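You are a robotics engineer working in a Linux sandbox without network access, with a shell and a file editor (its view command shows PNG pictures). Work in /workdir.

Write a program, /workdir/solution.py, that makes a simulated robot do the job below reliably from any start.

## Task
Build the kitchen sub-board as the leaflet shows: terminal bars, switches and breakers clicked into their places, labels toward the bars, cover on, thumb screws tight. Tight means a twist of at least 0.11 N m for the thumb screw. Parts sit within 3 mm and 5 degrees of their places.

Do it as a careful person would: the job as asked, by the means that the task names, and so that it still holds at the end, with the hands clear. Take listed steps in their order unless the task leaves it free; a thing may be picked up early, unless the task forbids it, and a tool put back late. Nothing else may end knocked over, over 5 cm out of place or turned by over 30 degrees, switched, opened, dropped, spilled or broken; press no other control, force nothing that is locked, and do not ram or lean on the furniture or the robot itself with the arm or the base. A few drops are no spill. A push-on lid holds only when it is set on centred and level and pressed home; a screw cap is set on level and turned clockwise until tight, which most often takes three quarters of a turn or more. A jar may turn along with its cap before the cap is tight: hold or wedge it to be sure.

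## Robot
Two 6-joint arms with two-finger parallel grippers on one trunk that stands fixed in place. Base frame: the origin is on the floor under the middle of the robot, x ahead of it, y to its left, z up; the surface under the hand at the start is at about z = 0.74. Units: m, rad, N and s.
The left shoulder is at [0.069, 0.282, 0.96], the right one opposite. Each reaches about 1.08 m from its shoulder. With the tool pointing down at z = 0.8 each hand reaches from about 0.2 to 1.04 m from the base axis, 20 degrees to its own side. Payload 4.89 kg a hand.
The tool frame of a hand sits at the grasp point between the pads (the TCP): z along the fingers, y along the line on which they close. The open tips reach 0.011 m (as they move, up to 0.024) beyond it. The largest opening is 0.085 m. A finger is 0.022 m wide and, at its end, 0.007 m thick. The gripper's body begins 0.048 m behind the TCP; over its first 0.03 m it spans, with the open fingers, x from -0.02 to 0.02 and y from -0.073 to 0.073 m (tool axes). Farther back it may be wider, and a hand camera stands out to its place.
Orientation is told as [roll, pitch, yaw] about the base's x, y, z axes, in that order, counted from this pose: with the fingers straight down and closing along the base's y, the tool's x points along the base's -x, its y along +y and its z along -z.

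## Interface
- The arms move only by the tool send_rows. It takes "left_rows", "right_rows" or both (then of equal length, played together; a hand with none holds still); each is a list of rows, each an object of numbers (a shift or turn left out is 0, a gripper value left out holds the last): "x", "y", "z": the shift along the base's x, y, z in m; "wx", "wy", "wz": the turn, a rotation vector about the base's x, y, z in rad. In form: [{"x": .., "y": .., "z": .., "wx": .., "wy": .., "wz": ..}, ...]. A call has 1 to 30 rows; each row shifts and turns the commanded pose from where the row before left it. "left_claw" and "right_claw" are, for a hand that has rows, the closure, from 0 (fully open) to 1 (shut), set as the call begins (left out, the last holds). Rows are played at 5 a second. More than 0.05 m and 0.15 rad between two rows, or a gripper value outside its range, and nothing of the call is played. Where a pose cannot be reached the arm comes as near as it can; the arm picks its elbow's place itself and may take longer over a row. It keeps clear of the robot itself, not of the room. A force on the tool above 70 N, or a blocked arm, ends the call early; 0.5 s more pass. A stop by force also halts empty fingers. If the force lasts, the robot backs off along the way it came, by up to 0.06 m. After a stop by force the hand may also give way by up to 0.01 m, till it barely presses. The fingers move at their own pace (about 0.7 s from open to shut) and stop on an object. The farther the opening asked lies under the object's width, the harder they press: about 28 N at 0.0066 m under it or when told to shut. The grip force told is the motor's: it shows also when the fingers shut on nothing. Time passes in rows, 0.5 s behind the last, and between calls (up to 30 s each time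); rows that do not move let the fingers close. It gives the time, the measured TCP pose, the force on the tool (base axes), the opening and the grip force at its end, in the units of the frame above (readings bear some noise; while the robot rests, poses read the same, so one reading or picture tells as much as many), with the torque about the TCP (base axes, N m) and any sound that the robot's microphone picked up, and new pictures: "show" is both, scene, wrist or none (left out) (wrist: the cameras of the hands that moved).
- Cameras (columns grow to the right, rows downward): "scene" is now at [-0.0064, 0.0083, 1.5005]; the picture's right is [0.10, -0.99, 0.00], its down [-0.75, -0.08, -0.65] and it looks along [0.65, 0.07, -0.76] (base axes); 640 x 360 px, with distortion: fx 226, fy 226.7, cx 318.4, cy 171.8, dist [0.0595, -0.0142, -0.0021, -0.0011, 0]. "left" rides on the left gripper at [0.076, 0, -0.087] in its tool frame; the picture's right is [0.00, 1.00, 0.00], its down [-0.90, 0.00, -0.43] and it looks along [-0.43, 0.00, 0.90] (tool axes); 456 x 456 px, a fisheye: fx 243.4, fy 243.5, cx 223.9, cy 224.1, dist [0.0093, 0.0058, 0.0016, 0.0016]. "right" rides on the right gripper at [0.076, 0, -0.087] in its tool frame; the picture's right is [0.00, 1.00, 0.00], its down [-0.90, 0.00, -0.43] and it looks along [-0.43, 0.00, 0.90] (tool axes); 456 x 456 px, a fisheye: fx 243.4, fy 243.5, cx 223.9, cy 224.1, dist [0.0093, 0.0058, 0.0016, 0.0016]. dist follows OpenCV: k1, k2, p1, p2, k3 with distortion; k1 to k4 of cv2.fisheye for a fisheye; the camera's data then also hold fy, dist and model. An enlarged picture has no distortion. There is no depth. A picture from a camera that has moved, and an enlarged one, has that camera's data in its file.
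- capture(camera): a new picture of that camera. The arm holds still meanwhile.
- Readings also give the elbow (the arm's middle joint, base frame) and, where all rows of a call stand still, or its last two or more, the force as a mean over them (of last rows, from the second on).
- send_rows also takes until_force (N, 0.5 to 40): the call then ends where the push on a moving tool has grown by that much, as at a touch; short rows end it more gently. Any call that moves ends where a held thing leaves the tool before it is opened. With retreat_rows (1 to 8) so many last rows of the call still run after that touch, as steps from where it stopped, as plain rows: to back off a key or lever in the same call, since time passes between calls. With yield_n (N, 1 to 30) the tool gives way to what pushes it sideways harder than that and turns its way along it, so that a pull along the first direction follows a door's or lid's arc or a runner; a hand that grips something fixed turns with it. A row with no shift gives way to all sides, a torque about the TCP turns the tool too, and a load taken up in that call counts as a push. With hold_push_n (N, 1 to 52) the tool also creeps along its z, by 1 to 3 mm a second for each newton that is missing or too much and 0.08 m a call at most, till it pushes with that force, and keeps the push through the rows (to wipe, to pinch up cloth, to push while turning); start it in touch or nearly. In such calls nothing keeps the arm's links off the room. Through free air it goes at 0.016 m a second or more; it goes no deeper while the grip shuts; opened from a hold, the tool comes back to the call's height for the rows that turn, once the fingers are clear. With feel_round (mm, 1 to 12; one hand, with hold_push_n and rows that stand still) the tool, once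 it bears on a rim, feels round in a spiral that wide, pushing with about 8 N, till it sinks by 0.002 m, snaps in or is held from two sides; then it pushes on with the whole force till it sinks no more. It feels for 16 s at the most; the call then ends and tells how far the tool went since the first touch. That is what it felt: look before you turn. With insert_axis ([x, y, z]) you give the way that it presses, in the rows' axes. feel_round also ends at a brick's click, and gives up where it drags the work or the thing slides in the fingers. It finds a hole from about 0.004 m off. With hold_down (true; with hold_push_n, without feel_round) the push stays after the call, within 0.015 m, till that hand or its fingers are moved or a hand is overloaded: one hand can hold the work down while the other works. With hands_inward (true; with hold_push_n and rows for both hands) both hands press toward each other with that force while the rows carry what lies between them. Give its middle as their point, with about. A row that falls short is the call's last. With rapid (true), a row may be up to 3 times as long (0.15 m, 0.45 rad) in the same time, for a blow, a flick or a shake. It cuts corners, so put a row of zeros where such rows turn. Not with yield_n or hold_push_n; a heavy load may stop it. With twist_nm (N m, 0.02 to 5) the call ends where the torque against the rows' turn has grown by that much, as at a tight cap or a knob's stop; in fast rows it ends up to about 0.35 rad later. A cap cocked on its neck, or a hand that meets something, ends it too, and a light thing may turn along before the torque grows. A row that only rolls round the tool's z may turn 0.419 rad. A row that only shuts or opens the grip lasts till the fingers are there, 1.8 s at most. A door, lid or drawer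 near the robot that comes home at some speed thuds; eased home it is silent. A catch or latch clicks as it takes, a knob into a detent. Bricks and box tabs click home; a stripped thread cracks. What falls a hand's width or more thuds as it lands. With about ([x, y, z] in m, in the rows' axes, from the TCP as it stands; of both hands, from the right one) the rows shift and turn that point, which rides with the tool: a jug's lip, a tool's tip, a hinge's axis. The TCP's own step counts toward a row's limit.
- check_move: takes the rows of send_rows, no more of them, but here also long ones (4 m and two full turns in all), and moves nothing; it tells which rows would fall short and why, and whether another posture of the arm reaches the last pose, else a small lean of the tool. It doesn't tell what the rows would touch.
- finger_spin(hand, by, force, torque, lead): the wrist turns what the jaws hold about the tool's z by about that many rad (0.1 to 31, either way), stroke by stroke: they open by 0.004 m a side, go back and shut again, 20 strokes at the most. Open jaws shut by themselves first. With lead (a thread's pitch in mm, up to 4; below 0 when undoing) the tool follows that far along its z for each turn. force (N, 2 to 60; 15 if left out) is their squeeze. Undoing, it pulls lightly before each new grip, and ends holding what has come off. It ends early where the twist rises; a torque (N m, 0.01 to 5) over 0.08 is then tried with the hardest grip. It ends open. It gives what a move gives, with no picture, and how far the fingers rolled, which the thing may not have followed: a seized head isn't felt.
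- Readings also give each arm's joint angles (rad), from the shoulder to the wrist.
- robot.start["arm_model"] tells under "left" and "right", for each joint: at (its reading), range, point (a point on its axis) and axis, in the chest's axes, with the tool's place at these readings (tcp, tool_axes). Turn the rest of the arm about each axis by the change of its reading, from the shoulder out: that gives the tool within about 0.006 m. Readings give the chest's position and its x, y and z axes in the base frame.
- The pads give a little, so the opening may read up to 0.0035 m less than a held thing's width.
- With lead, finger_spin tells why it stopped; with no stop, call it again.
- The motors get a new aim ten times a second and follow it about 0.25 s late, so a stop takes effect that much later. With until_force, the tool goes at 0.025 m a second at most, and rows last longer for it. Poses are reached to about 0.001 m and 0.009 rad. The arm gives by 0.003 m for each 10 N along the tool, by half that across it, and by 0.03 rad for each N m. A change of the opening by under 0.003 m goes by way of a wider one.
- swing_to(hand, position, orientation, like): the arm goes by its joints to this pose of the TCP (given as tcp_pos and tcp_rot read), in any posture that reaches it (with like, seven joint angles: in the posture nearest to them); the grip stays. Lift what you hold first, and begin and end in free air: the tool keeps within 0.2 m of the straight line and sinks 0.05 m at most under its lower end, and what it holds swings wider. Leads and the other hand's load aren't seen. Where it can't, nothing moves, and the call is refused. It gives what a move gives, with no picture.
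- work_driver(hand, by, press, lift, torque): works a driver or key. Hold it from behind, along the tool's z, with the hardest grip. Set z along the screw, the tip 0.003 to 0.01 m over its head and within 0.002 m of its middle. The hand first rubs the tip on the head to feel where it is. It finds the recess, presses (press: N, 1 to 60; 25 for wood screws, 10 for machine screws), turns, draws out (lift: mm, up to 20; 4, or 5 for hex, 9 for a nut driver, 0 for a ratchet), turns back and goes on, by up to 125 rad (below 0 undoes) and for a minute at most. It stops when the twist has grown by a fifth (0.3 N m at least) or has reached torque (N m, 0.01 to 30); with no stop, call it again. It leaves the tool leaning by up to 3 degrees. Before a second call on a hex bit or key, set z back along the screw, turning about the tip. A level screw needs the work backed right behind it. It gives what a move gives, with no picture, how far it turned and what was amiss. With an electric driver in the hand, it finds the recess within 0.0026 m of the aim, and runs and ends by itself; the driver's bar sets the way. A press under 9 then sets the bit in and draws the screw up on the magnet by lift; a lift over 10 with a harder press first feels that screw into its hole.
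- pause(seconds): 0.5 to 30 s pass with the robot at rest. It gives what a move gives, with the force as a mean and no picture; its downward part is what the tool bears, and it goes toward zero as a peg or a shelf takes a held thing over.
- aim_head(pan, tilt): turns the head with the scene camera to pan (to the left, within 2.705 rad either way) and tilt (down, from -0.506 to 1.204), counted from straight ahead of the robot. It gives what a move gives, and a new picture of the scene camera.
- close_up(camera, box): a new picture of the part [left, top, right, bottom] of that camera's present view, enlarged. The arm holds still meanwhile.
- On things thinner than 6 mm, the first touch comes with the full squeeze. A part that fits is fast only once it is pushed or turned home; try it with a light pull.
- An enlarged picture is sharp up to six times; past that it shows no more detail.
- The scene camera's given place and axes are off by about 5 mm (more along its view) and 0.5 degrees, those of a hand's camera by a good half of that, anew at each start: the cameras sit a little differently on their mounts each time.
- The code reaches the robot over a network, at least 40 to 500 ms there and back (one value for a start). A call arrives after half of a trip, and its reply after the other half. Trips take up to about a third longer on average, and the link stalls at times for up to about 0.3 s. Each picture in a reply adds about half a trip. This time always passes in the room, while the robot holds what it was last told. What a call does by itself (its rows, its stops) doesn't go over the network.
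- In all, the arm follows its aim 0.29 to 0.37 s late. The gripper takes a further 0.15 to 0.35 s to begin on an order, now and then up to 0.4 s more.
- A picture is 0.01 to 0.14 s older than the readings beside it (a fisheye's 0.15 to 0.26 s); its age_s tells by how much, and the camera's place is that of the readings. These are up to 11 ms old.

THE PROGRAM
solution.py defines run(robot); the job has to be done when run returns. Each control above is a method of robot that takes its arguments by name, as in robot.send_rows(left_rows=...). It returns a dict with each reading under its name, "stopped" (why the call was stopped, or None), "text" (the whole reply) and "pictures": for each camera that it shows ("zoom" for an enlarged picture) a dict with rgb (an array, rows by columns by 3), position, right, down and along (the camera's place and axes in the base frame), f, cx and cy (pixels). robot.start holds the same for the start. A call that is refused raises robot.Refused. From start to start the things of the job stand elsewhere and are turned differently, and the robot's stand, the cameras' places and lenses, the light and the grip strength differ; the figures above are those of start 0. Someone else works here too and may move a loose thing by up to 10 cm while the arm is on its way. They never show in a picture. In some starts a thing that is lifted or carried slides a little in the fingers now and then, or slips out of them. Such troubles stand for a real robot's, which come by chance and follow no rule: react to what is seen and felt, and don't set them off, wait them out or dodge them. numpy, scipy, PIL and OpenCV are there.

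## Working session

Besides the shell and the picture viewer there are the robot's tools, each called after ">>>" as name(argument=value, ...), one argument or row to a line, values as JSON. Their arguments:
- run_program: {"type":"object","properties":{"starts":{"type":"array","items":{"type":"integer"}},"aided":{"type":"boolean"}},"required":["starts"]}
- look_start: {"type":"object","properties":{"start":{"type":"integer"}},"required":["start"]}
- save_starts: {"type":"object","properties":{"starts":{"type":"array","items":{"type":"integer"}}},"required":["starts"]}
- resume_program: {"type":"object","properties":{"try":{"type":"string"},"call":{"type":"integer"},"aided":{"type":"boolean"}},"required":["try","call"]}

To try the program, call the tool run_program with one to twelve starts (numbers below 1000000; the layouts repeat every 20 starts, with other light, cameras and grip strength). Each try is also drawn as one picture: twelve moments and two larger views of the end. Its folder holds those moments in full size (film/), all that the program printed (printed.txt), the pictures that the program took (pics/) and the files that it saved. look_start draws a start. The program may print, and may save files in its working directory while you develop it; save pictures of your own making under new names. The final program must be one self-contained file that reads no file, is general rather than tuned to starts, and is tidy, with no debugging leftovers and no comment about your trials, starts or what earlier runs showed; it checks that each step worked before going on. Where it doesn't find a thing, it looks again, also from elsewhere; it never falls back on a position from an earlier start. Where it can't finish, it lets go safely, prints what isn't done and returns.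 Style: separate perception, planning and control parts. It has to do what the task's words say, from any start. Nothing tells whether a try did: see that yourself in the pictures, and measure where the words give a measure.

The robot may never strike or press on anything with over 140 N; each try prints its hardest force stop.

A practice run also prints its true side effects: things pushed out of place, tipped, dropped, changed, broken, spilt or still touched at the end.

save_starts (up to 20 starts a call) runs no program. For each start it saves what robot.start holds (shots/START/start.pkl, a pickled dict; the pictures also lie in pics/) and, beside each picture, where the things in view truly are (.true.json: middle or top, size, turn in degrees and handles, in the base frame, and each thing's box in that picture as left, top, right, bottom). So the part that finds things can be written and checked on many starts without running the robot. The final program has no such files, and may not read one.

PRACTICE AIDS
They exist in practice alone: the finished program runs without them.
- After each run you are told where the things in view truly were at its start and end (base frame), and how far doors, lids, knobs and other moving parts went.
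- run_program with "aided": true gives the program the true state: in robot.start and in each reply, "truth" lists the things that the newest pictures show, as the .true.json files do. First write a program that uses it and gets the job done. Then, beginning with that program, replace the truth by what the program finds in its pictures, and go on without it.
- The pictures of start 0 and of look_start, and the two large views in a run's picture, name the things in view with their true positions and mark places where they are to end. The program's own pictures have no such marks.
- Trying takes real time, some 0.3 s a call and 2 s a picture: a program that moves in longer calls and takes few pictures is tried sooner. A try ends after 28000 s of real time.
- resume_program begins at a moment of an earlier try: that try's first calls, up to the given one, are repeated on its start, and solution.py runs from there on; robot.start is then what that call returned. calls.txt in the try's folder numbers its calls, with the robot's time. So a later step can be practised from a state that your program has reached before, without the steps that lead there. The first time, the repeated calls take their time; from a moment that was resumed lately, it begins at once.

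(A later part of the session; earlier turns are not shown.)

```bash
cd /workdir; cat src/c_perception.py
```

```text
# ======================================================================================
# Perception
# ======================================================================================

# Each colour's usual tints, as mean and spread of the three values that tints() gives.
PALETTE = (
    ("block", (0.014, 0.018, 0.16), (0.008, 0.014, 0.13)),
    ("block", (0.033, 0.066, -0.41), (0.011, 0.021, 0.21)),
    ("blue", (-0.113, -0.405, -0.32), (0.010, 0.026, 0.25)),
    ("blue", (-0.093, -0.345, -0.49), (0.013, 0.031, 0.22)),
    ("board", (0.001, 0.039, 0.13), (0.008, 0.014, 0.14)),
    ("board", (0.010, 0.056, -0.10), (0.008, 0.014, 0.19)),
    ("brass", (-0.024, 0.003, -0.51), (0.040, 0.112, 0.21)),
    ("brass", (-0.012, -0.039, -0.14), (0.014, 0.046, 0.20)),
    ("dark", (-0.016, -0.081, -0.92), (0.021, 0.042, 0.22)),
    ("dark", (-0.042, -0.141, -0.77), (0.011, 0.020, 0.18)),
    ("green", (-0.206, -0.054, -0.44), (0.027, 0.024, 0.19)),
    ("green", (-0.203, 0.025, -0.83), (0.040, 0.024, 0.15)),
    ("grey", (-0.051, -0.154, 0.15), (0.008, 0.014, 0.22)),
    ("grey", (-0.042, -0.132, -0.13), (0.009, 0.019, 0.24)),
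    ("label", (-0.002, -0.086, 0.21), (0.065, 0.081, 0.19)),
    ("label", (-0.042, -0.132, 0.33), (0.008, 0.013, 0.19)),
    ("orange", (0.164, 0.192, -0.33), (0.018, 0.033, 0.24)),
    ("orange", (0.197, 0.256, -0.49), (0.015, 0.036, 0.20)),
    ("paper", (-0.043, -0.129, 0.50), (0.008, 0.013, 0.15)),
    ("paper", (-0.034, -0.105, 0.26), (0.009, 0.017, 0.18)),
    ("paper", (-0.015, -0.058, -0.03), (0.019, 0.035, 0.23)),
    ("purple", (0.042, -0.317, -0.21), (0.013, 0.022, 0.20)),
    ("purple", (0.038, -0.238, -0.51), (0.014, 0.025, 0.20)),
    ("red", (0.304, 0.106, -0.48), (0.045, 0.029, 0.18)),
    ("red", (0.396, 0.168, -0.65), (0.042, 0.030, 0.18)),
    ("slate", (-0.039, -0.121, -0.47), (0.009, 0.022, 0.20)),
    ("slate", (-0.053, -0.162, -0.26), (0.008, 0.015, 0.24)),
    ("steel", (-0.051, -0.150, 0.05), (0.009, 0.018, 0.16)),
    ("steel", (-0.032, -0.101, -0.09), (0.012, 0.029, 0.18)),
    ("table", (0.002, 0.005, -0.12), (0.008, 0.013, 0.16)),
    ("table", (-0.005, -0.009, 0.06), (0.008, 0.013, 0.12)),
    ("teal", (-0.241, -0.270, -0.32), (0.025, 0.020, 0.16)),
    ("teal", (-0.186, -0.190, -0.45), (0.023, 0.037, 0.17)),
    ("white", (-0.026, -0.078, -0.09), (0.009, 0.024, 0.20)),
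    ("white", (-0.044, -0.135, 0.43), (0.008, 0.015, 0.19)),
    ("yellow", (0.007, 0.237, -0.11), (0.011, 0.046, 0.15)),
    ("yellow", (0.027, 0.291, -0.36), (0.014, 0.034, 0.14)),
    ("table", (0.010, 0.020, -0.60), (0.015, 0.030, 0.30)),
    ("other", (0.000, -0.100, 0.00), (0.300, 0.300, 1.00)),
)
COLOURS = sorted({row[0] for row in PALETTE})
PIXEL_OFFSET = (-0.15, -0.47)   # of an enlarged picture's middle from the stated one


def tints(rgb, table):
    """Redness, yellowness and log brightness of colours, taken relative to the table's colour."""
    red, green, blue = np.moveaxis((rgb + 4) / (table + 4), -1, 0)
    total = red + green + blue
    return np.stack([(red - green) / total, (red + green - 2 * blue) / (2 * total), np.log(total / 3)], -1)


def doubt(shifts, turns, axes=np.eye(3)):
    """A pose's uncertainty as a matrix, from its spreads in mm and rad along and about the axes."""
    return np.kron(np.eye(2), axes) * np.r_[np.broadcast_to(shifts, 3) * MM, np.broadcast_to(turns, 3)]


def moved(shape, pose, steps):
    """The pose after each step; steps turn the shape about its middle."""
    steps = np.reshape(steps, (-1, 6))
    poses = np.tile(np.eye(4), (len(steps), 1, 1))
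    poses[:, :3, :3] = Rotation.from_rotvec(steps[:, 3:]).as_matrix() @ pose[:3, :3]
    poses[:, :3, 3] = apply(pose, shape.middle) + steps[:, :3] - poses[:, :3, :3] @ shape.middle
    return poses


def resting(shape, up, yaw, place):
    """The pose in which the shape stands with its direction up on top, its middle over the place."""
    pose = turn(Z * yaw) @ swing(up, Z)
    lowest = apply(pose, shape.corners)[:, 2].min()
    return shift(*(place - np.r_[apply(pose, shape.middle)[:2], lowest])) @ pose


@dataclass
class Camera:
    """What has been learnt of a camera: its true pose in its stated one, and the table's colour in it."""
    correction: np.ndarray = field(default_factory=frame)
    table: np.ndarray = None

    def balance(self, views, table_z):
        x, y = np.mgrid[0.3:0.85:0.005, -0.6:0.5:0.005]
        points = np.c_[x.ravel(), y.ravel(), np.full(x.size, table_z)]
        samples = np.concatenate([sample(v.rgb, v.project(points)[v.holds(points)]) for v in views])
        self.table = np.median(samples, 0)
        for width in (0.05, 0.03, 0.02):
            self.table = np.median(samples[np.hypot(*tints(samples, self.table)[:, :2].T) < width], 0)


def sample(image, pixels):
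    """The image's values at the pixels, interpolated."""
    rows = np.moveaxis(pixels[..., ::-1], -1, 0)
    return np.stack([ndimage.map_coordinates(layer, rows, order=1, mode="nearest")
                     for layer in np.moveaxis(image, 2, 0)], -1)


def stated_pose(picture):
    return frame(np.column_stack([picture[k] for k in ("right", "down", "along")]), picture["position"])


class View:
    """An enlarged picture. robot_parts are the (shape, pose) of the robot that may show in it."""

    def __init__(self, picture, camera, robot_parts=()):
        self.rgb = np.asarray(picture["rgb"], np.float32)
        self.camera, self.robot_parts = camera, list(robot_parts)
        self.stated, self.f = stated_pose(picture), picture["f"]
        self.centre = np.array([picture["cx"], picture["cy"]]) + PIXEL_OFFSET
        self.size = np.array(self.rgb.shape[1::-1])

    @property
    def pose(self):
        return self.stated @ self.camera.correction

    def pixels(self, local):
        return self.centre + self.f * local[..., :2] / np.maximum(local[..., 2:], 1e-3)

    def project(self, points):
        return self.pixels(apply(inv(self.pose), points))

    def holds(self, points, border=3):
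        pixels = self.project(points)
        return ((pixels > border) & (pixels < self.size - 1 - border)).all(-1)

    def distance(self, points):
        return np.linalg.norm(points - self.pose[:3, 3], axis=-1)

    def cast(self, shape, pose, pixels):
        """Shape.cast through the pixels, and the rays' start and directions in the shape's frame."""
        local = inv(pose) @ self.pose
        rays = unit(np.c_[(pixels - self.centre) / self.f, np.ones(len(pixels))]) @ local[:3, :3].T
        return (*shape.cast(local[:3, 3], rays), local[:3, 3], rays)

    @cached_property
    def likeness(self):
        """For each colour a half-size map, from 0 to 1, of how well it explains the picture."""
        values = tints(cv2.pyrDown(self.rgb), self.camera.table).astype(np.float32)
        maps = np.zeros((len(COLOURS), *values.shape[:2]), np.float32)
        for colour, mean, spread in PALETTE:
            squares = (((values - np.float32(mean)) / np.float32(spread)) ** 2).sum(2)
            maps[COLOURS.index(colour)] += (1 + squares / 6) ** -4.5 / np.prod(spread)
        maps[COLOURS.index("table")] *= 3
        return (maps / maps.max(0)) ** 0.5

    def like(self, colours, pixels):
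        """The likeness of the pixels to the colours (indices into COLOURS)."""
        column, row = np.moveaxis(np.clip(pixels / 2 + 0.5, 0, (self.size - 1) // 2).astype(int), -1, 0)
        return self.likeness[colours, row, column]

    @cached_property
    def slopes(self):
        """The colour gradients along columns and rows, in units of the picture's usual gradient."""
        smooth = cv2.GaussianBlur(self.rgb, (0, 0), 0.9)
        slopes = np.dstack([cv2.Sobel(smooth, cv2.CV_32F, *order) for order in ((1, 0), (0, 1))])
        return slopes / max(np.median(np.linalg.norm(slopes, axis=2)), 1e-3)


class Sight:
    """A view, with the depth of what is known to stand in it."""
    CELL = 4

    def __init__(self, view, things):
        self.view = view
        grid = np.dstack(np.meshgrid(*(np.arange(0, n + self.CELL, self.CELL) for n in view.size)))
        depth = np.full(grid.shape[:2], np.inf)
        for shape, pose in view.robot_parts + [(thing.shape, thing.pose) for thing in things]:
            corners = view.project(apply(pose, shape.corners))
            inside = ((grid >= corners.min(0)) & (grid <= corners.max(0))).all(2)
            if inside.any():
                depth[inside] = np.minimum(depth[inside], view.cast(shape, pose, grid[inside])[0])
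        self.depth = ndimage.minimum_filter(depth, 3)

    def clear_beyond(self, points):
        """The points' pixels, and how far the sight is clear beyond each; far below 0 outside the picture."""
        local = apply(inv(self.view.pose), points)
        pixels = self.view.pixels(local)
        inside = np.clip(pixels, 3, self.view.size - 4)
        cells = (inside / self.CELL + 0.5).astype(int)
        near = np.linalg.norm(local, axis=-1) * (1 - 2 * self.CELL / self.view.f) - 2 * MM
        return pixels, np.where((inside == pixels).all(-1), self.depth[cells[..., 1], cells[..., 0]] - near, -1)

    def shows(self, points):
        return self.clear_beyond(points)[1] > 0


class Patches:
    """Points on the side of a shape that faces a sight, with their colours. Those of the rim around
    the shape count against it."""

    def __init__(self, sight, shape, pose, count):
        self.sight, view = sight, sight.view
        corners = view.project(apply(pose, shape.corners))
        low, high = np.clip([corners.min(0), corners.max(0)], -0.4 * view.size, 1.4 * view.size)
        step = max(np.sqrt(np.prod(high - low) / count), (high - low).max() / 60, 1.0)
        rim = max(0.11 * np.sqrt(np.prod(high - low)), 2.1 * step)
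        grid = np.dstack(np.meshgrid(*(np.arange(a - rim, b + rim, step) for a, b in zip(low, high))))
        depth, piece, _, eye, rays = view.cast(shape, pose, grid.reshape(-1, 2))
        gap, nearest = ndimage.distance_transform_edt((piece < 0).reshape(grid.shape[:2]), return_indices=True)
        nearest = np.ravel_multi_index(nearest.reshape(2, -1), gap.shape, mode="clip")
        keep = (gap.ravel() < rim / step) & (piece[nearest] >= 0)
        names, colours = np.unique(shape.colours[piece[nearest[keep]]], return_inverse=True)
        on_shape = piece[keep] >= 0
        areas = np.bincount(colours[on_shape], minlength=len(names)) + 4.0
        self.points = eye + rays[keep] * depth[nearest[keep], None]
        self.colours = np.array([COLOURS.index(name) for name in names], int)[colours]
        self.weights = np.where(on_shape, 1, -0.6) / np.sqrt(areas[colours])
        self.gains = np.maximum(self.weights, 0)

    def read(self, poses):
        """For each pose and point: whether it shows, and how like its colour the picture is there."""
        pixels, clear = self.sight.clear_beyond(self.points @ poses[:, :3, :3].transpose(0, 2, 1) + poses[:, None, :3, 3])
        return clear > 0, self.sight.view.like(self.colours, pixels)


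def colour_scorer(sights, shape, pose, count):
    """A function that tells how much the colours speak for poses near this one; hidden parts say nothing."""
    patches = [Patches(sight, shape, pose, count) for sight in sights]
    most = sum(p.gains.sum() for p in patches) + 1.0

    def scores(poses):
        readings = [(p.weights, *p.read(poses)) for p in patches]
        return sum((shown * (like - 0.4)) @ weights for weights, shown, like in readings) / most

    return scores


def colour_match(sights, shape, pose):
    """How well the colours that show agree, 1 at best, and how much of the shape the best sight shows."""
    agreed, seen, shares = 0.0, 1.0, [0.0]
    for patches in (Patches(sight, shape, pose, 1000) for sight in sights):
        shown, like = (values[0] for values in patches.read(pose[None]))
        agreed, seen = agreed + (shown * like) @ patches.weights, seen + shown @ patches.gains
        shares.append(shown @ patches.gains / (patches.gains.sum() + 1e-9))
    return agreed / seen, max(shares)


def fit_colours(sights, shape, pose, spread):
    """The pose near this one at which the colours agree best."""
    random = np.random.default_rng(0)
    for _ in range(2):
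        scorer = colour_scorer(sights, shape, pose, 600)
        mean, width = np.zeros(6), np.ones(6)
        for _ in range(5):
            draws = mean + width * random.normal(size=(100, 6))
            scores = scorer(moved(shape, pose, draws @ spread.T)) - 0.002 * (draws ** 2).sum(1)
            best = draws[np.argsort(scores)[-14:]]
            mean, width = best.mean(0), 0.35 * width + 0.75 * best.std(0)
        pose, spread = moved(shape, pose, spread @ mean)[0], spread * 0.5
    return pose


class Outline:
    """The edges that a sight shows of a shape, and the picture's edges that belong to them."""

    def __init__(self, sight, shape, pose):
        self.view = view = sight.view
        points, along = shape.edges(apply(inv(pose), view.pose[:3, 3]))
        shown = sight.shows(apply(pose, points))
        self.points, self.along = points[shown], along[shown]
        pixels, normals, grain = self._drawn(pose)
        one, two = (view.cast(shape, pose, pixels + side * normals)[:3] for side in (-1, 1))
        distance, slack = view.distance(apply(pose, self.points)), 5 * grain + 0.3 * MM
        nearest = np.minimum(one[0], two[0])
        contrast = shape.colours[one[1]] != shape.colours[two[1]]
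        crease = (one[2] != two[2]) | (np.maximum(one[0], two[0]) > nearest + 2 * slack)
        keep = (np.abs(nearest - distance) < slack) & (contrast | crease)
        self.points, self.along, self.plain = self.points[keep], self.along[keep], contrast[keep]

    def _drawn(self, pose):
        """The points' pixels, the edges' normals in the picture, and a pixel's size at each point."""
        local = inv(self.view.pose) @ pose
        points = apply(local, self.points)
        pixels = self.view.pixels(points)
        ahead = unit(self.view.pixels(apply(local, self.points + self.along * 1e-5)) - pixels)
        return pixels, ahead[:, ::-1] * (1, -1), points[:, 2] / self.view.f

    def match(self, pose, reach):
        """Finds each point's edge along its normal, within reach mm or, at least, that many pixels."""
        pixels, self.normals, grain = self._drawn(pose)
        self.scale = np.maximum(MM / grain, 1.5)
        span = np.linspace(-1, 1, 21)
        offsets = span * (reach * self.scale + 1)[:, None]
        slopes = sample(self.view.slopes, pixels[:, None] + offsets[..., None] * self.normals[:, None])
        across = slopes[..., :3] * self.normals[:, None, :1] + slopes[..., 3:] * self.normals[:, None, 1:]
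        strength = np.linalg.norm(across, axis=2)
        before, at, after = strength[:, :-2], strength[:, 1:-1], strength[:, 2:]
        merit = ((at > before) & (at >= after)) * np.sqrt(at) * np.exp(-1.5 * span[1:-1] ** 2)
        best = np.arange(len(pixels)), merit.argmax(1)
        peak = 0.5 * (after - before)[best] / np.maximum((2 * at - before - after)[best], 1e-6)
        offset = offsets[:, 1:-1][best] + np.clip(peak, -0.5, 0.5) * (offsets[:, 1] - offsets[:, 0])
        self.found = pixels + offset[:, None] * self.normals
        self.trust = np.clip((at[best] * (merit[best] > 0) - 1) / 2, 0, 1)

    def misses(self, pose):
        """How far each point lies from its edge, in mm or, where pixels are coarse, in 1.5 pixels."""
        return ((self.view.project(apply(pose, self.points)) - self.found) * self.normals).sum(1) / self.scale

    def rates(self, pose, middle):
        """The change of the misses with a step of the shape about its middle, and with one of the camera."""
        points = apply(pose, self.points)
        local = apply(inv(self.view.pose), points)
        pull = np.c_[self.normals, -(self.normals * local[:, :2]).sum(1) / local[:, 2]]
        pull *= (self.view.f / local[:, 2] / self.scale)[:, None]
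        outer = pull @ self.view.pose[:3, :3].T
        return np.c_[outer, np.cross(points - middle, outer), -pull, -np.cross(local, pull)]


@dataclass
class Fit:
    pose: np.ndarray = None
    edges: float = 0.0      # the share of the plain edges that were found where the pose puts them
    colours: float = 0.0
    seen: float = 0.0

    @property
    def merit(self):
        return (self.edges + self.colours) / 2

    @property
    def weight(self):
        """The merit, less for what is mostly hidden."""
        return self.merit * min(1.0, 0.55 + 0.6 * self.seen)


def fit_edges(sights, shape, pose, spread, reach=2.0, camera=None):
    """Draws the shape's edges onto the pictures' edges, from a pose that is known to within spread.
    If a camera is given, its correction is fitted too."""
    unknowns = 12 if camera else 6
    firmness = np.diag(np.r_[np.zeros(6), [(3 * MM) ** -2] * 3, [0.006 ** -2] * 3])[:unknowns, :unknowns]
    firmness[:6, :6] = np.linalg.inv(spread @ spread.T)
    total = np.zeros(unknowns)
    for stage, width in enumerate(np.geomspace(reach, 0.7, 5)):
        if stage % 2 == 0:
            outlines = [Outline(sight, shape, pose) for sight in sights]
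        for outline in outlines:
            outline.match(pose, width)
        trust = np.concatenate([o.trust for o in outlines])
        for _ in range(3):
            misses = np.concatenate([o.misses(pose) for o in outlines])
            rates = np.concatenate([o.rates(pose, apply(pose, shape.middle)) for o in outlines])[:, :unknowns]
            weighted = rates.T * (trust / (1 + (misses / (0.3 * width)) ** 2) ** 2 / 0.6 ** 2)
            step = -np.linalg.solve(weighted @ rates + firmness, weighted @ misses + firmness @ total)
            total += step
            pose = moved(shape, pose, step[:6])[0]
            if camera:
                camera.correction = camera.correction @ nudge(frame(), step[6:])
    plain = np.concatenate([o.plain for o in outlines])
    met = (trust * (np.abs(misses) < 0.5))[plain]
    return Fit(pose, met.sum() / (len(met) + 5), *colour_match(sights, shape, pose))


def fit_mount(camera, shape, pose, sightings):
    """Sets the camera's correction, and returns the shape's level pose, that best explain the (view, pose)
    at which the shape was seen in each view by itself."""
    targets = [(view, view.project(apply(seen, shape.corners))) for view, seen in sightings]
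    sizes = np.array([0.02, 0.02, 5 * MM, 1e-4, 1e-4, 0.1, *[3 * MM] * 3, *[0.006] * 3])

    def misses(unknowns):
        camera.correction = nudge(frame(), (unknowns * sizes)[6:])
        corners = apply(nudge(pose, (unknowns * sizes)[:6]), shape.corners)
        return np.concatenate([unknowns, *((view.project(corners) - seen).ravel() / 3 for view, seen in targets)])

    best = optimize.least_squares(misses, np.zeros(12), loss="soft_l1").x
    misses(best)
    return nudge(pose, (best * sizes)[:6])
```

```bash
cd /workdir; cat src/d_scene.py
```

```text
SURE_FIT, GOOD_FIT, FAIR_FIT, POOR_FIT = 0.68, 0.56, 0.45, 0.3
WORK_AREA, CELL = np.array([(0.26, -0.72), (1.2, 0.85)]), 5 * MM
ODD_UPS = tuple(unit(np.array(up, float)) for up in itertools.product((-1, 0, 1), repeat=3)
                if 0 < np.abs(up).sum() < 3)


def table_grid(area):
    return np.dstack(np.meshgrid(*(np.arange(*span, CELL) for span in area.T), indexing="ij"))


def top_view(sights, colour, grid, z, clearance=0.0):
    """How much of the colour shows over each point of the grid, where the sight is clear beyond it."""
    like, seen = np.zeros((2, *grid.shape[:2]))
    for sight in sights:
        pixels, clear = sight.clear_beyond(np.dstack([grid, np.full(grid.shape[:2], z)]))
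        like += (clear > clearance) * sight.view.like(COLOURS.index(colour), pixels) ** 2
        seen += clear > clearance
    return like / (seen + 0.5)


def colour_spots(sights, thing, grid, table_z, unexplained):
    """The few places where a patch of the thing's colour and size shows, best first."""
    size = thing.shape.radius / CELL
    evidence = 0
    for height in np.array([0.2, 0.5, 0.9]) * thing.shape.corners[:, 2].max() + 5 * MM:
        like = top_view(sights, thing.colour, grid, table_z + height, 0.09 * unexplained)
        here, about = (ndimage.gaussian_filter(like, width * size, mode="constant") for width in (0.45, 1.4))
        evidence = np.maximum(evidence, here ** 2 / (here + 4 * about + 1e-6))
    peaks = (evidence == ndimage.maximum_filter(evidence, int(size) + 3)) & (evidence > 0.08 * evidence.max())
    return grid[peaks][np.argsort(-evidence[peaks])][:5]


def rough_poses(sights, thing, place, ups):
    """The resting poses around a place whose colours agree best, best first."""
    shape = thing.shape
    span = np.linspace(-0.45, 0.45, 11) * shape.radius
    steps = np.array([(x, y, 0, 0, 0, 0) for x in span for y in span])
    guesses = []
    for up in ups:
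        turns = np.pi * 2 / (thing.symmetry if abs(up[2]) > 0.99 else 1)
        for yaw in np.arange(0, turns, np.pi / 15):
            pose = resting(shape, up, yaw, place)
            poses = moved(shape, pose, steps)
            scores = colour_scorer(sights, shape, pose, 200)(poses)
            guesses.append((scores.max(), poses[scores.argmax()]))
    chosen = []
    for _, pose in sorted(guesses, key=lambda guess: -guess[0]):
        if len(chosen) < 4 and all(apart(pose, other)[1] > 0.5 for other in chosen):
            chosen.append(pose)
    return chosen


def refine(sights, shape, pose, spread, rough=False):
    """Fits colours and then edges, from a pose that may be some way off. A rough fit is judged by its colours."""
    pose = fit_colours(sights, shape, pose, spread)
    fit = fit_edges(sights, shape, pose, spread, reach=max(2.5, 0.06 * shape.radius / MM))
    return Fit(fit.pose, fit.colours, fit.colours, fit.seen) if rough else fit


def free_doubt(thing, odd=False):
    """How far a thing may lie from the nearest of the poses that a search tries: usual or odd ones."""
    size = thing.shape.radius / MM
    if not isinstance(thing, Part):
        return doubt((0.08 * size, 0.08 * size, 2), (0.004, 0.004, 0.08))
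    tilt = 0.003 if thing.is_round and not odd else min(0.15, 7 / size)
    return doubt((0.08 * size + 1, 0.08 * size + 1, 4), (tilt, tilt, 0.1)) * (2 if odd else 1)


def follow_up(sights, shape, pose, small, large):
    """Fits a pose that is most likely right to within small, but may be off by large."""
    fit = fit_edges(sights, shape, pose, small, reach=1.5)
    for factor in (0.5, 1.5):
        if fit.merit < SURE_FIT:
            fit = max(fit, refine(sights, shape, pose, factor * large), key=lambda fit: fit.merit)
    return fit


def levelled(pose, table_z):
    """The pose set flat on the table."""
    return shift(*pose[:2, 3], table_z) @ turn(Z * np.arctan2(pose[1, 0], pose[0, 0]))


def squared(hold, planned):
    """A part's pose in the tool once the pads have centred it and turned its faces parallel to them."""
    middle = apply(inv(planned), 0.015 * Z)
    pose = swing(hold[:3, :3] @ planned[1, :3], Y) @ frame(hold[:3, :3])
    return shift(*(apply(hold, middle) * (1, 0, 1) - apply(pose, middle))) @ pose


class Scene:
    """What is known of the table top."""

    def __init__(self):
        self.table_z, self.area = 0.74, WORK_AREA.copy()
        self.box = back_box()
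        self.parts = leaflet_parts()
        self.stands = [leaflet_stand("leaflet stand"), leaflet_stand("other stand")]
        self.boards = [parts_board("first board"), parts_board("second board")]
        self.block = screw_block()
        self.fitted = []

    @property
    def loose(self):
        return [part for part in self.parts if part not in self.fitted]

    def known(self, *but):
        things = [self.box, *self.stands, *self.boards, self.block, *self.loose]
        return [thing for thing in things if thing.pose is not None and thing not in but]

    def join(self, part):
        """From now on the part counts as a piece of the box."""
        self.fitted.append(part)
        self.box.shape = self.box.shape.with_part(part.shape, part.seat, loosely=part.mouth > 0)
        if part.shape.radius > 0.8 * self.box.shape.radius:
            self.box.colour = part.colour

    def sights(self, views, thing):
        return [Sight(view, self.known(thing, *self.boards, self.block)) for view in views]

    def obstacles(self, *but):
        table = Solids(shift(0.8, 0, self.table_z - 0.05)[None], np.array([[0.6, 1.5, 0.05]]), np.zeros(1))
        return Solids.joined([table] + [t.shape.solids(t.margin).at(t.pose) for t in self.known(*but)])

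    def has_room(self, thing, pose):
        """Whether the thing can be there: on the table, and not inside anything that is known."""
        middle = apply(pose, thing.shape.middle)
        if (middle[:2] != np.clip(middle[:2], *self.area)).any() or middle[2] < self.table_z:
            return False
        twins = [other for other in self.known(thing) if other.colour == thing.colour]
        if any(np.linalg.norm(twin.middle - middle) < 0.7 * thing.shape.radius for twin in twins):
            return False
        others = [t.shape.solids().at(t.pose) for t in self.known(thing, *self.boards)]
        return not others or thing.shape.solids().at(pose).slack(Solids.joined(others)) > -9.5 * MM

    def measure_table(self, views):
        """Narrows the work area sideways to where the wooden table is."""
        grid, sights = table_grid(WORK_AREA), [Sight(view, []) for view in views]
        wood = np.maximum(*(top_view(sights, colour, grid, self.table_z) for colour in ("table", "board")))
        strips = ndimage.label(wood[grid[:, 0, 0] > 0.45].mean(0) > 0.08)[0]
        widest = np.bincount(strips, strips > 0).argmax()
        self.area[:, 1] = grid[0, strips == widest, 1][[0, -1]]

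    def best_fit_at(self, thing, sights, spot, thorough=False, rough=False):
        """The best fit of the thing around a spot on the table. A thorough one also tries odd attitudes
        and places on top of other things; a rough one goes by colours alone."""
        above = np.r_[spot, self.table_z + thing.shape.middle[2]]
        near = [sight for sight in sights if sight.view.holds(above, -0.5 * thing.shape.radius / MM)]
        near.sort(key=lambda sight: sight.view.distance(above) / sight.view.f)
        odd, best = thorough and isinstance(thing, Part), Fit()
        for height in (0.005, 0.03) if odd else (0.005 * isinstance(thing, Part),):
            place = np.r_[spot, self.table_z + height]
            for pose in rough_poses(near[:4], thing, place, ODD_UPS if odd else thing.ups) if near else ():
                fit = refine(near, thing.shape, pose, free_doubt(thing, odd), rough)
                if fit.weight > best.weight and self.has_room(thing, fit.pose):
                    best = fit
        return best

    def candidates(self, thing, views, thorough=False, rough=False):
        """Fits of the thing at the places where its colour shows, best first."""
        sights, fits = self.sights(views, thing), []
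        for spot in colour_spots(sights, thing, table_grid(self.area), self.table_z, not thorough):
            fits.append(self.best_fit_at(thing, sights, spot, thorough, rough))
            if fits[-1].weight > SURE_FIT:
                break
        return sorted((fit for fit in fits if fit.weight > POOR_FIT), key=lambda fit: -fit.weight)

    def search(self, thing, views, rough=False):
        """Notes the pose of the best candidate, or None."""
        best = (self.candidates(thing, views, rough=rough) or [Fit()])[0]
        thing.pose = best.pose
        return best

    def search_block(self, views):
        """Notes on which corner of which board the block sits, if that shows."""
        sights = self.sights(views, self.block)
        fits = [fit_edges(sights, self.block.shape, board.pose @ spin, doubt(1, 0.005))
                for board in self.boards if board.pose is not None for spin in board.spins]
        best = max(fits, key=lambda fit: fit.edges, default=Fit())
        self.block.pose = best.pose if best.edges > POOR_FIT else None
        return best

    def track(self, thing, views, least=FAIR_FIT, keep_height=False):
        """Brings the pose of a thing that should be about where it was up to date. Tells whether it is there."""
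        sights = self.sights([view for view in views if view.holds(thing.middle, -100)], thing)
        if not sights:
            return False
        if thing is self.box:
            pose, small = levelled(thing.pose, self.table_z), doubt((1.5, 1.5, 0.8), (0.002, 0.002, 0.01))
            large = doubt((6, 6, 0.8), (0.002, 0.002, 0.05))
        else:
            pose, large = thing.pose, free_doubt(thing)
            large[2, 2] *= 0.03 if keep_height else 1
            small = np.minimum(doubt(1, 0.02), large)
        fit = follow_up(sights, thing.shape, pose, small, large)
        if fit.merit > least:
            thing.pose = fit.pose
        return fit.merit > least

    def track_held(self, part, view, tool):
        """The same for a part between the pads, where it can only slide and turn in their plane.
        A picture of a round one tells too little for that, so it is taken to slide along the fingers."""
        axes, sideways = tool[:3, :3], 0.15 if part.is_round else 1
        small = doubt((sideways, 0.5, 1), (0.008, 0.02 * sideways, 0.008), axes)
        large = doubt((5 * sideways ** 2, 0.5, 5), (0.02, 0.12 * sideways, 0.01), axes)
        sight = Sight(view, self.known(*self.parts, *self.boards, self.block))
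        fit = follow_up([sight], part.shape, part.pose, small, large)
        if fit.merit > FAIR_FIT:
            part.pose = fit.pose
        return fit.merit > FAIR_FIT

    def calibrate(self, camera, views):
        """Fits the camera's correction, the box's pose and the table's height to views of the box."""
        box, before = self.box, camera.correction
        sights = self.sights(views, box)
        fits = [follow_up([sight], box.shape, box.pose, doubt(4, 0.01), doubt((9, 9, 5), (0.01, 0.01, 0.03)))
                for sight in sights]
        sightings = [(view, fit.pose) for view, fit in zip(views, fits) if fit.merit > GOOD_FIT]
        if len(sightings) < 4:
            return False
        fit = Fit(fit_mount(camera, box.shape, box.pose, sightings))
        for reach in (2.5, 1.5):
            fit = fit_edges(sights, box.shape, levelled(fit.pose, fit.pose[2, 3]),
                            doubt(3, (0.0003, 0.0003, 0.02)), reach, camera)
        if fit.merit < GOOD_FIT:
            camera.correction = before
            return False
        box.pose, self.table_z = fit.pose, fit.pose[2, 3]
        return True

    def seat_of(self, part, pose):
        """Of the part's seats, which differ by turns after which it looks the same, the nearest to the pose."""
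        return min((part.seat @ spin for spin in part.spins), key=lambda seat: apart(self.box.pose @ seat, pose)[1])

    def is_seated(self, part, above=3 * MM):
        """Whether the part, as last seen, is in its seat or no more than so far above it."""
        seat = self.box.pose @ self.seat_of(part, part.pose)
        x, y, z = part.middle - apply(seat, part.shape.middle)
        angle = angle_between(seat[:3, 2], part.pose[:3, 2]) if part.is_round else apart(seat, part.pose)[1]
        return np.hypot(x, y) < 3 * MM and -4 * MM < z < above and angle < (0.15 if part.is_round else 0.08)
```

```bash
cd /workdir; cat src/e_planning.py
```

```text
# ======================================================================================
# Planning
# ======================================================================================

DOWN = frame(np.diag([-1.0, 1.0, -1.0]))    # the tool's axes with the fingers straight down
CRUISE = 0.125                              # over the table, for the lowest point that travels
MOST_LEAN = 1.0
RELEASE_GAP = 2.5 * MM
STROKE = 1.5                                # as far as the fingers can roll beside a switch
MARGINS = {"finger": 1 * MM, "link": 2 * MM, "body": 6 * MM}


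class Setback(Exception):
    """A step went otherwise than planned; it may be tried again."""


def beam(start, end, half, beyond):
    """A box around a link's axis: its pose and its half sides."""
    pose = shift(*(start + end) / 2) @ swing(Z, unit(end - start))
    return pose, (half, half, np.linalg.norm(end - start) / 2 + beyond)


class Arm:
    """Where an arm can put its hand, elbow up, and where its links then are."""
    UPPER, FORE, INSET, WRIST, HAND = 0.425, 0.392, 0.134, 0.1, 0.242
    MOST_SPAN, MOST_ROLL = 0.811, 2.85

    def __init__(self, name):
        self.name, self.side = name, 1 if name == "left" else -1
        self.base = np.array([0.06, 0.42 * self.side, 0.96])

    def _wrist(self, place, pointing):
        """The wrist's centre, the normal of the arm's plane, and the direction of the link before the hand."""
        centre = place - self.HAND * pointing
        x, y, _ = centre - self.base
        heading = np.arctan2(y, x) + self.side * np.arcsin(min(1.0, self.INSET / np.hypot(x, y)))
        across = np.array([-np.sin(heading), np.cos(heading), 0])
        return centre, across, unit(np.cross(pointing, across))

    def roll(self, pose):
        """The last joint's angle at this pose of the tool."""
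        ahead = self._wrist(pose[:3, 3], pose[:3, 2])[2]
        return np.arctan2(-pose[:3, 0] @ np.cross(ahead, pose[:3, 2]), -pose[:3, 0] @ ahead)

    def pose_at(self, place, pointing, roll):
        ahead = self._wrist(place, pointing)[2]
        x = -np.cos(roll) * ahead - np.sin(roll) * np.cross(ahead, pointing)
        return frame(np.column_stack([x, np.cross(pointing, x), pointing]), place)

    def links(self, pose):
        """The wrist and forearm as solids, or None if the pose is out of reach."""
        centre, across, ahead = self._wrist(pose[:3, 3], pose[:3, 2])
        bend = centre - self.WRIST * ahead
        end = bend + self.side * self.INSET * across
        out = end - self.base
        span = np.linalg.norm(out)
        if not 0.22 < span < self.MOST_SPAN or abs(self.roll(pose)) > self.MOST_ROLL:
            return None
        along = (self.UPPER ** 2 - self.FORE ** 2 + span ** 2) / (2 * span)
        elbow = self.base + (along * out + np.sqrt(self.UPPER ** 2 - along ** 2) * np.cross(out, across)) / span
        poses, half = zip(beam(centre + 0.05 * pose[:3, 2], centre, 0.04, 0.045), beam(centre, bend, 0.038, 0.045),
                          beam(bend, end, 0.038, 0.045), beam(end, elbow, 0.04, 0.04))
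        return Solids(np.array(poses), np.array(half), np.full(4, 8 * MM))

    def sweep(self, start, end):
        """Close-set poses from start (left out) to end, on which the last joint turns steadily."""
        rolls = self.roll(start), self.roll(end)
        turning = abs(rolls[1] - rolls[0]) + angle_between(start[:3, 2], end[:3, 2])
        count = int(max(apart(start, end)[0] / 0.0149, turning / 0.06)) + 1
        return [self.pose_at((1 - t) * start[:3, 3] + t * end[:3, 3], unit((1 - t) * start[:3, 2] + t * end[:3, 2]),
                             (1 - t) * rolls[0] + t * rolls[1]) for t in np.arange(1, count + 1) / count]


@lru_cache(maxsize=None)
def hand_solids(opening):
    shape = hand_shape(opening)
    return shape.solids(np.array([MARGINS[kind] for kind in shape.colours[:-1]]))


@dataclass
class Rig:
    """An arm, its hand's opening, and the solids of what it holds in the tool's frame."""
    arm: Arm
    opening: float
    load: Solids = None

    @property
    def solids(self):
        hand = hand_solids(round(self.opening, 4))
        return Solids.joined([hand, self.load]) if self.load else hand

    def slack(self, poses, obstacles, enough=0.01):
        """The least spare room at these poses, up to enough; -1 if one is out of reach."""
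        links = [self.arm.links(pose) for pose in poses]
        if not all(links):
            return -1.0
        return Solids.joined([self.solids.at(poses), *links]).slack(obstacles, enough)

    def lowest(self, pose):
        solids = self.solids.at(pose)
        return (solids.poses[:, 2, 3] - (np.abs(solids.poses[:, 2, :3]) * solids.half).sum(1)).min()


def perches(rig, pose, table_z):
    """Poses over this one at travelling height, drawn back towards the shoulder more and more."""
    rise = max(0.0, table_z + CRUISE - rig.lowest(pose))
    back = unit((rig.arm.base - pose[:3, 3]) * (1, 0.3, 0))
    return [shift(*(distance * back + rise * Z)) @ pose for distance in (0, 0.025, 0.05, 0.1, 0.17, 0.26)]


def perch(rig, pose, scene, obstacles):
    """The free pose at travelling height that is nearest to this one."""
    return max(perches(rig, pose, scene.table_z), key=lambda p: min(rig.slack([p], obstacles), 0))


def route(rig, start, goal, scene, obstacles):
    """Waypoints to the goal: straight if it is near, else up, across and down."""
    allowed = min(0.0, max(rig.slack([start], obstacles), -0.02), max(rig.slack([goal], obstacles), -0.002)) - 0.5 * MM

    def free(*stops):
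        return all(rig.slack(rig.arm.sweep(a, b), obstacles) >= allowed for a, b in zip(stops, stops[1:]))

    def ways_up(pose):
        ways = []
        for top in perches(rig, pose, scene.table_z):
            rise = top[2, 3] - pose[2, 3]
            ways += [stops for stops in ([pose, shift(z=share * rise) @ pose, top] for share in (1, 0.4, 0))
                     if free(*stops)][:1]
        return ways

    if np.hypot(*(goal - start)[:2, 3]) < 0.06 and apart(start, goal)[1] < 0.3 and free(start, goal):
        return [goal]
    pairs = itertools.product(enumerate(ways_up(start)), enumerate(ways_up(goal)))
    for (_, out), (_, into) in sorted(pairs, key=lambda pair: pair[0][0] + pair[1][0]):
        if free(out[-1], into[-1]):
            return out[1:] + into[::-1]
    raise Setback("there is no free way")


@dataclass(eq=False)
class Grasp:
    tool: np.ndarray    # the tool's pose in the part's frame
    width: float
    cost: float


def face_grasps(part, axis, block, extra_cost):
    """Grasps that pinch a block of the part along an axis, from all around and at many depths."""
    span = np.reshape(block[:6], (3, 2)) * MM
    closing, width = np.eye(3)[axis], span[axis, 1] - span[axis, 0]
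    stations = [[span[k].mean()] if k == axis else np.arange(span[k, 0] + MM / 2, span[k, 1], MM) for k in range(3)]
    face = np.array(list(itertools.product(*stations)))
    enough = min(0.25 * len(face), 100)
    for tilt in np.radians(np.arange(-180, 180, 15)):
        pointing = apply(turn(closing * tilt), -Z)
        sideways = np.cross(closing, pointing)
        for depth, offset in itertools.product(np.arange(-16, 15, 2) * MM, np.arange(-12, 13, 3) * MM):
            tip = span.mean(1) + depth * pointing + offset * sideways
            behind = (tip - face) @ pointing
            touched = face[(behind > 0) & (behind < PAD_LENGTH) & (np.abs((face - tip) @ sideways) < PAD_WIDTH / 2)]
            if len(touched) >= enough:
                lever = np.hypot(*(touched.mean(0) - span.mean(1))[:2])
                cost = extra_cost + 0.6 * np.log(400 / min(len(touched), 400)) + 40 * lever + 15 * abs(offset)
                for sign in (1, -1):
                    axes = np.column_stack([sign * sideways, sign * closing, pointing])
                    yield Grasp(frame(axes, tip - fingertip(width) * pointing), width, cost)


@lru_cache(maxsize=None)
def grasps(part):
    return [grasp for pinch in part.pinches for grasp in face_grasps(part, *pinch)]


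@lru_cache(maxsize=None)
def suits(part, grasp):
    """Whether nothing of the hand but its pads meets the part."""
    hand = hand_solids(round(grasp.width + 2.6 * MM, 4)).at(grasp.tool @ shift(z=1.2 * MM))
    return hand.slack(part.shape.solids()) > 0


def standoff(part, tool, opening):
    """How far the tool, at this pose in the part's frame, has to draw back to be clear of the part."""
    return fingertip(opening) - apply(inv(tool), part.shape.corners)[:, 2].min() + 12 * MM


def lean(tool):
    return np.arccos(np.clip(-tool[..., 2, 2], -1, 1))


def tightness(slack):
    return max(0.0, 1 - slack / (5 * MM)) ** 2


def pick_cost(arm, part, tool, width, obstacles):
    """The cost of picking with the tool at this pose, and the opening to come with; None if it cannot be done."""
    closed = Rig(arm, width).slack([tool @ shift(z=MM), shift(z=0.025) @ tool], obstacles)
    if closed < 0:
        return None
    options = []
    for gap, cost in ((7 * MM, 0), (3.5 * MM, 0.5)):
        opening = min(width + 2 * gap, WIDEST)
        back = standoff(part, inv(part.pose) @ tool, opening)
        slack = Rig(arm, opening).slack([tool @ shift(z=-share * back) for share in (0, 0.5, 1)], obstacles)
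        if slack >= 0:
            options.append((cost + tightness(min(slack, closed)) + 0.03 * arm.roll(tool) ** 2, opening))
        if slack > 2 * MM:
            break
    return min(options, default=None)


def put_cost(arm, tool, width, obstacles):
    """The cost of letting go with the tool at this pose; None if it cannot be done."""
    poses = [tool, tool @ shift(z=-0.03), shift(z=0.025) @ tool, shift(z=0.06) @ tool]
    slack = Rig(arm, width + 2 * RELEASE_GAP).slack(poses, obstacles)
    if slack >= 0:
        slack = min(slack, Rig(arm, width).slack([tool], obstacles))
    return tightness(slack) + 0.03 * arm.roll(tool) ** 2 if slack >= 0 else None


def best_put(arm, targets, tool, width, obstacles):
    """Of the part's target poses, the one that suits a hold (the tool in the part's frame), with its cost."""
    best = None
    for target in sorted(targets, key=lambda t: abs(arm.roll(t @ tool)))[:8]:
        cost = put_cost(arm, target @ tool, width, obstacles)
        if cost is not None and (best is None or cost < best[0]):
            best = cost, target
            if cost < 0.3:
                break
    return best


def free_places(scene, part, near):
    """A few level places on the table or on a board with room for the part and the fingers."""
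    radius = np.hypot(*part.shape.corners[:, :2].T).max() + 8 * MM
    obstacles = scene.obstacles(part)
    places = []
    for x, y in itertools.product(np.arange(0.38, 0.8, 0.02), scene.box.pose[1, 3] + np.arange(-0.44, 0.45, 0.02)):
        z, level = scene.table_z, True
        for board in (board for board in scene.boards if board.pose is not None):
            outside = (np.abs(apply(inv(board.pose), (x, y, z))[:2]) - board.shape.spans[0, :2, 1]).max()
            level &= abs(outside) > radius + 5 * MM
            z += board.shape.spans[0, 2, 1] * (outside < 0)
        column = Solids(shift(x, y, z + 0.16)[None], np.array([[radius, radius, 0.1]]), np.zeros(1))
        foot = Solids(shift(x, y, z + 0.07)[None], np.array([[radius, radius, 0.02]]), np.zeros(1))
        room = Solids.joined([column, foot, foot.at(shift(z=-0.045))]).slack(obstacles, 0.05) if level else -1
        if room > 0:
            places.append((np.hypot(x - near[0], y - near[1]) + abs(x - 0.55) - 6 * room, (x, y, z)))
    chosen = []
    for _, place in sorted(places):
        if len(chosen) < 3 and all(np.hypot(*np.subtract(place, other)[:2]) > 0.1 for other in chosen):
            chosen.append(np.array(place))
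    return chosen


def set_down_targets(scene, part):
    """For each attitude in which the part may be set down, its poses at free places."""
    places = free_places(scene, part, part.pose[:3, 3])
    return [[resting(part.shape, up, yaw, place) for yaw in np.arange(12) * np.pi / 6]
            for up in part.rests for place in places]


@dataclass
class Transfer:
    """How a part is to be picked and where it then goes."""
    arm: Arm
    tool: np.ndarray    # the tool's pose in the part's frame
    width: float
    opening: float
    target: np.ndarray
    to_seat: bool


def level_spin(part):
    """The turn of a round part about its axis that makes its y axis level."""
    slope_x, slope_y = part.pose[2, :2]
    if not part.is_round or np.hypot(slope_x, slope_y) < 0.3:
        return frame()
    return turn(Z * np.arctan2(slope_y, slope_x))


def best_transfer(scene, part, arms, targets, to_seat, shunned):
    """The cheapest transfer of the part to one of the targets, which differ by turns about the upright."""
    obstacles, options = scene.obstacles(part), grasps(part)
    tools = np.array([grasp.tool for grasp in options])
    put_lean = lean(targets[0] @ tools)
    costs = np.array([grasp.cost for grasp in options]) + (3 if to_seat else 1) * put_lean ** 2
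    costs += 0.4 * to_seat * (tools[:, :2, 0] @ part.lead_in[:2] < 0)   # the camera sees more from the free side
    queue = []
    for spin in (level_spin(part) @ spin for spin in part.spins):
        picks = part.pose @ spin @ tools
        fine = (lean(picks) < MOST_LEAN) & (put_lean < (part.lean if to_seat else MOST_LEAN))
        fine &= picks[:, 2, 3] + 0.012 * picks[:, 2, 2] > scene.table_z
        for arm in arms:
            total = costs + lean(picks) ** 2 + 0.7 * (arm.side * (part.pose[1, 3] - scene.box.pose[1, 3]) < 0)
            for pose in shunned:
                total = total + 2 * (np.abs(picks[:, :3, 1] @ pose[:3, 1]) > 0.9) * (picks[:, :3, 2] @ pose[:3, 2] > 0.95)
            queue += [(total[k], arm, spin, options[k]) for k in np.flatnonzero(fine)]
    best, best_cost, feasible, puts = None, np.inf, 0, {}
    for cost, arm, spin, grasp in sorted(queue, key=lambda entry: entry[0])[:3000]:
        if cost > best_cost or feasible > 30:
            break
        if not suits(part, grasp) or puts.get((arm, grasp), True) is None:
            continue
        pick = pick_cost(arm, part, part.pose @ spin @ grasp.tool, grasp.width, obstacles)
        if pick and (arm, grasp) not in puts:
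            puts[arm, grasp] = best_put(arm, targets, grasp.tool, grasp.width, obstacles)
        if pick and puts[arm, grasp]:
            feasible += 1
            put, target = puts[arm, grasp]
            if cost + pick[0] + put < best_cost:
                best_cost = cost + pick[0] + put
                best = Transfer(arm, spin @ grasp.tool, grasp.width, pick[1], target @ inv(spin), to_seat)
    return best


def seat_targets(scene, part):
    return [scene.box.pose @ part.seat @ spin for spin in part.spins]


def plan_transfer(scene, part, arms, shunned=()):
    """Takes the part to its seat if one grasp can do that; else sets it down where and how the next can."""
    plan = best_transfer(scene, part, arms, seat_targets(scene, part), True, shunned)
    for targets in () if plan else set_down_targets(scene, part):
        plan = plan or best_transfer(scene, part, arms, targets, False, shunned)
    if not plan:
        raise Setback("there is no way to grasp it")
    return plan


def plan_turning(scene, screw, arms):
    """The arm that turns a thumb screw, and its tool's pose in the box's frame in the middle of a stroke."""
    options, obstacles = [], scene.obstacles(scene.box)
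    for arm, yaw in itertools.product(arms, (0, np.pi)):
        tool = shift(*screw.seat[:2, 3], (COVER_Z + COVER_TOP + 3) * MM + fingertip(SCREW_HEAD)) @ turn(Z * yaw) @ DOWN
        pose = scene.box.pose @ tool
        if Rig(arm, 0.03).slack([pose @ turn(Z * STROKE * share) for share in (-0.5, 0, 0.5)], obstacles) > 0:
            options.append((abs(arm.roll(pose)) - 10 * arm.side * pose[1, 3], arm, tool))
    if not options:
        raise Setback("neither hand can turn it")
    return min(options, key=lambda option: option[0])[1:]
```

```bash
cd /workdir; cat src/f_control.py
```

```text
# ======================================================================================
# Control
# ======================================================================================

ROW_KEYS = ("x", "y", "z", "wx", "wy", "wz")
STILL = np.zeros(6)
WIDE_BOX = (96, 40, 352, 296)   # the part of a hand camera's picture that the fingers leave free


def thinned(start, poses):
    """As few of the close-set poses as keep each step within a row's limits."""
    kept = [start]
    for pose, following in zip(poses, poses[1:]):
        distance, angle = apart(kept[-1], following)
        if distance > 0.046 or angle > 0.135:
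            kept.append(pose)
    return kept[1:] + poses[-1:]


class Hand:
    """One arm's hand: its readings, its camera and its motions."""

    def __init__(self, robot, name):
        self.robot, self.name = robot, name
        self.arm, self.camera = Arm(name), Camera()
        self.load = self.hold = self.width = None   # what it holds, that thing's pose in the tool, how wide
        self._read(robot.start)
        self.aim = self.pose                        # the commanded pose, from which the rows count
        picture = robot.start["pictures"].get(name) or robot.capture(camera=name)["pictures"][name]
        self.mount = inv(self.pose) @ stated_pose(picture)
        self.lens = picture["f"], np.array([picture["cx"], picture["cy"]]), picture["rgb"].shape[0]

    def _moved_to(self, pose):
        self.pose = pose
        if self.load:
            self.load.pose = pose @ self.hold

    def _read(self, reply):
        axes = Rotation.from_euler("xyz", reply[f"{self.name}_tcp_rot"]).as_matrix()
        self._moved_to(frame(axes, reply[f"{self.name}_tcp_pos"]) @ DOWN)
        self.opening = reply[f"{self.name}_opening"]
        self.pressing = np.linalg.norm(reply[f"{self.name}_force"]) > 8

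    @property
    def rig(self):
        load = self.load.shape.solids(2 * MM).at(self.hold) if self.load else None
        return Rig(self.arm, self.opening, load)

    def _send(self, steps, opening=None, **options):
        """Plays the steps as rows. Tells whether the call was stopped."""
        options[f"{self.name}_rows"] = [dict(zip(ROW_KEYS, map(float, step))) for step in steps]
        if opening is not None:
            options[f"{self.name}_claw"] = float(np.clip(1 - opening / WIDEST, 0, 1))
        try:
            reply = self.robot.send_rows(**options)
        except self.robot.Refused as refusal:
            raise Setback(f"a move was refused: {refusal}") from refusal
        self._read(reply)
        for step in steps:
            self.aim = nudge(self.aim, step)
        if "hold_push_n" in options:
            self.aim[2, 3] = self.pose[2, 3]
        self._correct_aim(bool(reply["stopped"]), np.any(steps))
        for sound in ("snap", "pop"):
            if self.load and sound in str(reply.get("heard")):
                self.load.clicked = sound == "snap"
        if self.load and (self.opening < self.width - 5 * MM or "left the tool" in str(reply["stopped"])):
            self.width = self.opening
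            if self.opening < 2 * MM or reply["stopped"]:
                self.load = None
            raise Setback("it slipped in the fingers")
        return bool(reply["stopped"])

    def _correct_aim(self, stopped, has_moved):
        """The arm scatters about its aim and gives under load, so a reading corrects the aim only in part,
        unless the rows were cut short."""
        scatter = step_between(self.aim, self.pose)
        fell_short = np.linalg.norm(scatter[:3]) > 6 * MM or np.linalg.norm(scatter[3:]) > 0.03
        if stopped or not self.pressing:
            self.aim = nudge(self.aim, scatter * (1 if stopped or fell_short else 0.2 * has_moved))

    def _play(self, poses, rest, **options):
        steps = [step_between(a, b) for a, b in zip([self.aim, *poses], poses)]
        return self._send(steps + [STILL] * rest, **options)

    def follow(self, waypoints):
        """Goes through the waypoints in free air and comes to rest."""
        stops = [self.aim, *waypoints]
        poses = [pose for a, b in zip(stops, stops[1:]) if max(apart(a, b)) > 1e-4
                 for pose in thinned(a, self.arm.sweep(a, b))]
        while poses:
            now, poses = line(self.aim, poses[0], 0.049, 0.148) + poses[1:24], poses[24:]
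            self._play(now, 0 if poses else 3)
            if apart(self.pose, now[-1])[0] > 0.012:
                raise Setback("the arm fell short")

    def feel(self, goal, force, length=5 * MM):
        """Goes straight to the goal unless the push grows by the force. Tells whether it did."""
        distance, angle = apart(self.aim, goal)
        poses = line(self.aim, goal, max(length, distance / 28), max(0.04, angle / 28))
        return self._play(poses, 0, until_force=force)

    def press(self, z, force):
        """Pushes straight down with the force, towards the height z, and then takes the pressure off."""
        if not self.feel(shift(z=z - (4 + 0.7 * force) * MM - self.aim[2, 3]) @ self.aim, force, 0.15 * MM * force):
            self._play(line(self.aim, self.pose, 5 * MM), 1)

    def jiggle(self):
        """Lets the load sink under a light push while the hand draws small circles."""
        circles = [shift(*apply(turn(Z * k * np.pi / 3), X * 1.2 * MM)) @ self.aim for k in range(23)]
        self._play([*circles, self.aim], 0, hold_push_n=1.5)

    def spread(self, opening):
        """Sets the fingers to an opening; what they held is let go."""
        self.load = None
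        if abs(opening - self.opening) > 1.5 * MM:
            self._send([STILL] * 2, opening)

    def take(self, part, width):
        """Shuts the fingers on the part."""
        before = self.opening
        self._send([STILL] * 3, 0.0)
        if abs(self.opening - width) > 4 * MM:
            self.spread(before)
            raise Setback("the fingers did not shut on it as planned")
        self.load, self.hold, self.width = part, inv(self.pose) @ part.pose, width

    def roll_to(self, goal, opening, pace=0.4, **options):
        """Sets the fingers, then rolls the hand about its own axis to the goal. Tells whether it was stopped."""
        angle = step_between(self.aim, goal)[3:] @ goal[:3, 2]
        count = int(abs(angle) / pace) + 1
        rolls = [np.r_[0, 0, 0, goal[:3, 2] * angle / count]] * count
        return self._send([STILL, step_between(self.aim, goal @ turn(-Z * angle)), *rolls], opening, **options)

    def stroke(self, middle, angle, width, twist, pace):
        """Turns a knob clockwise by one stroke. Tells whether it took the twist."""
        self.roll_to(middle @ turn(-Z * angle / 2), width + 2 * RELEASE_GAP)
        return self.roll_to(middle @ turn(Z * angle / 2), 0.0, pace, twist_nm=twist)

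    def look(self, points=None):
        """A picture of the points, or a wide one."""
        box = WIDE_BOX
        if points is not None:
            f, centre, size = self.lens
            local = apply(inv(self.pose @ self.mount), points)
            pixels = centre + f * unit(local[:, :2]) * np.arctan2(np.hypot(*local[:, :2].T), local[:, 2])[:, None]
            low, high = np.clip([pixels.min(0), pixels.max(0)], 50, size - 50)
            half = max((high - low).max() / 2, 38)
            middle = np.clip((low + high) / 2, half + 30, size - half - 30)
            box = np.clip([*(middle - half), *(middle + half)], 0, size)
        picture = self.robot.close_up(camera=self.name, box=[int(side) for side in box])["pictures"]["zoom"]
        self._moved_to(stated_pose(picture) @ inv(self.mount))
        return View(picture, self.camera, [(hand_shape(self.opening), self.pose)])


class Head:
    def __init__(self, robot):
        self.robot, self.camera = robot, Camera()

    def look(self, pan, tilt):
        whole = self.robot.aim_head(pan=pan, tilt=tilt)["pictures"]["scene"]
        centre, half = np.array([whole["cx"], whole["cy"]]), whole["f"] * np.array([0.62, 0.35])
        box = np.clip([centre - half, centre + half], 0, whole["rgb"].shape[1::-1])
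        reply = self.robot.close_up(camera="scene", box=[int(side) for side in box.ravel()])
        return View(reply["pictures"]["zoom"], self.camera)
```

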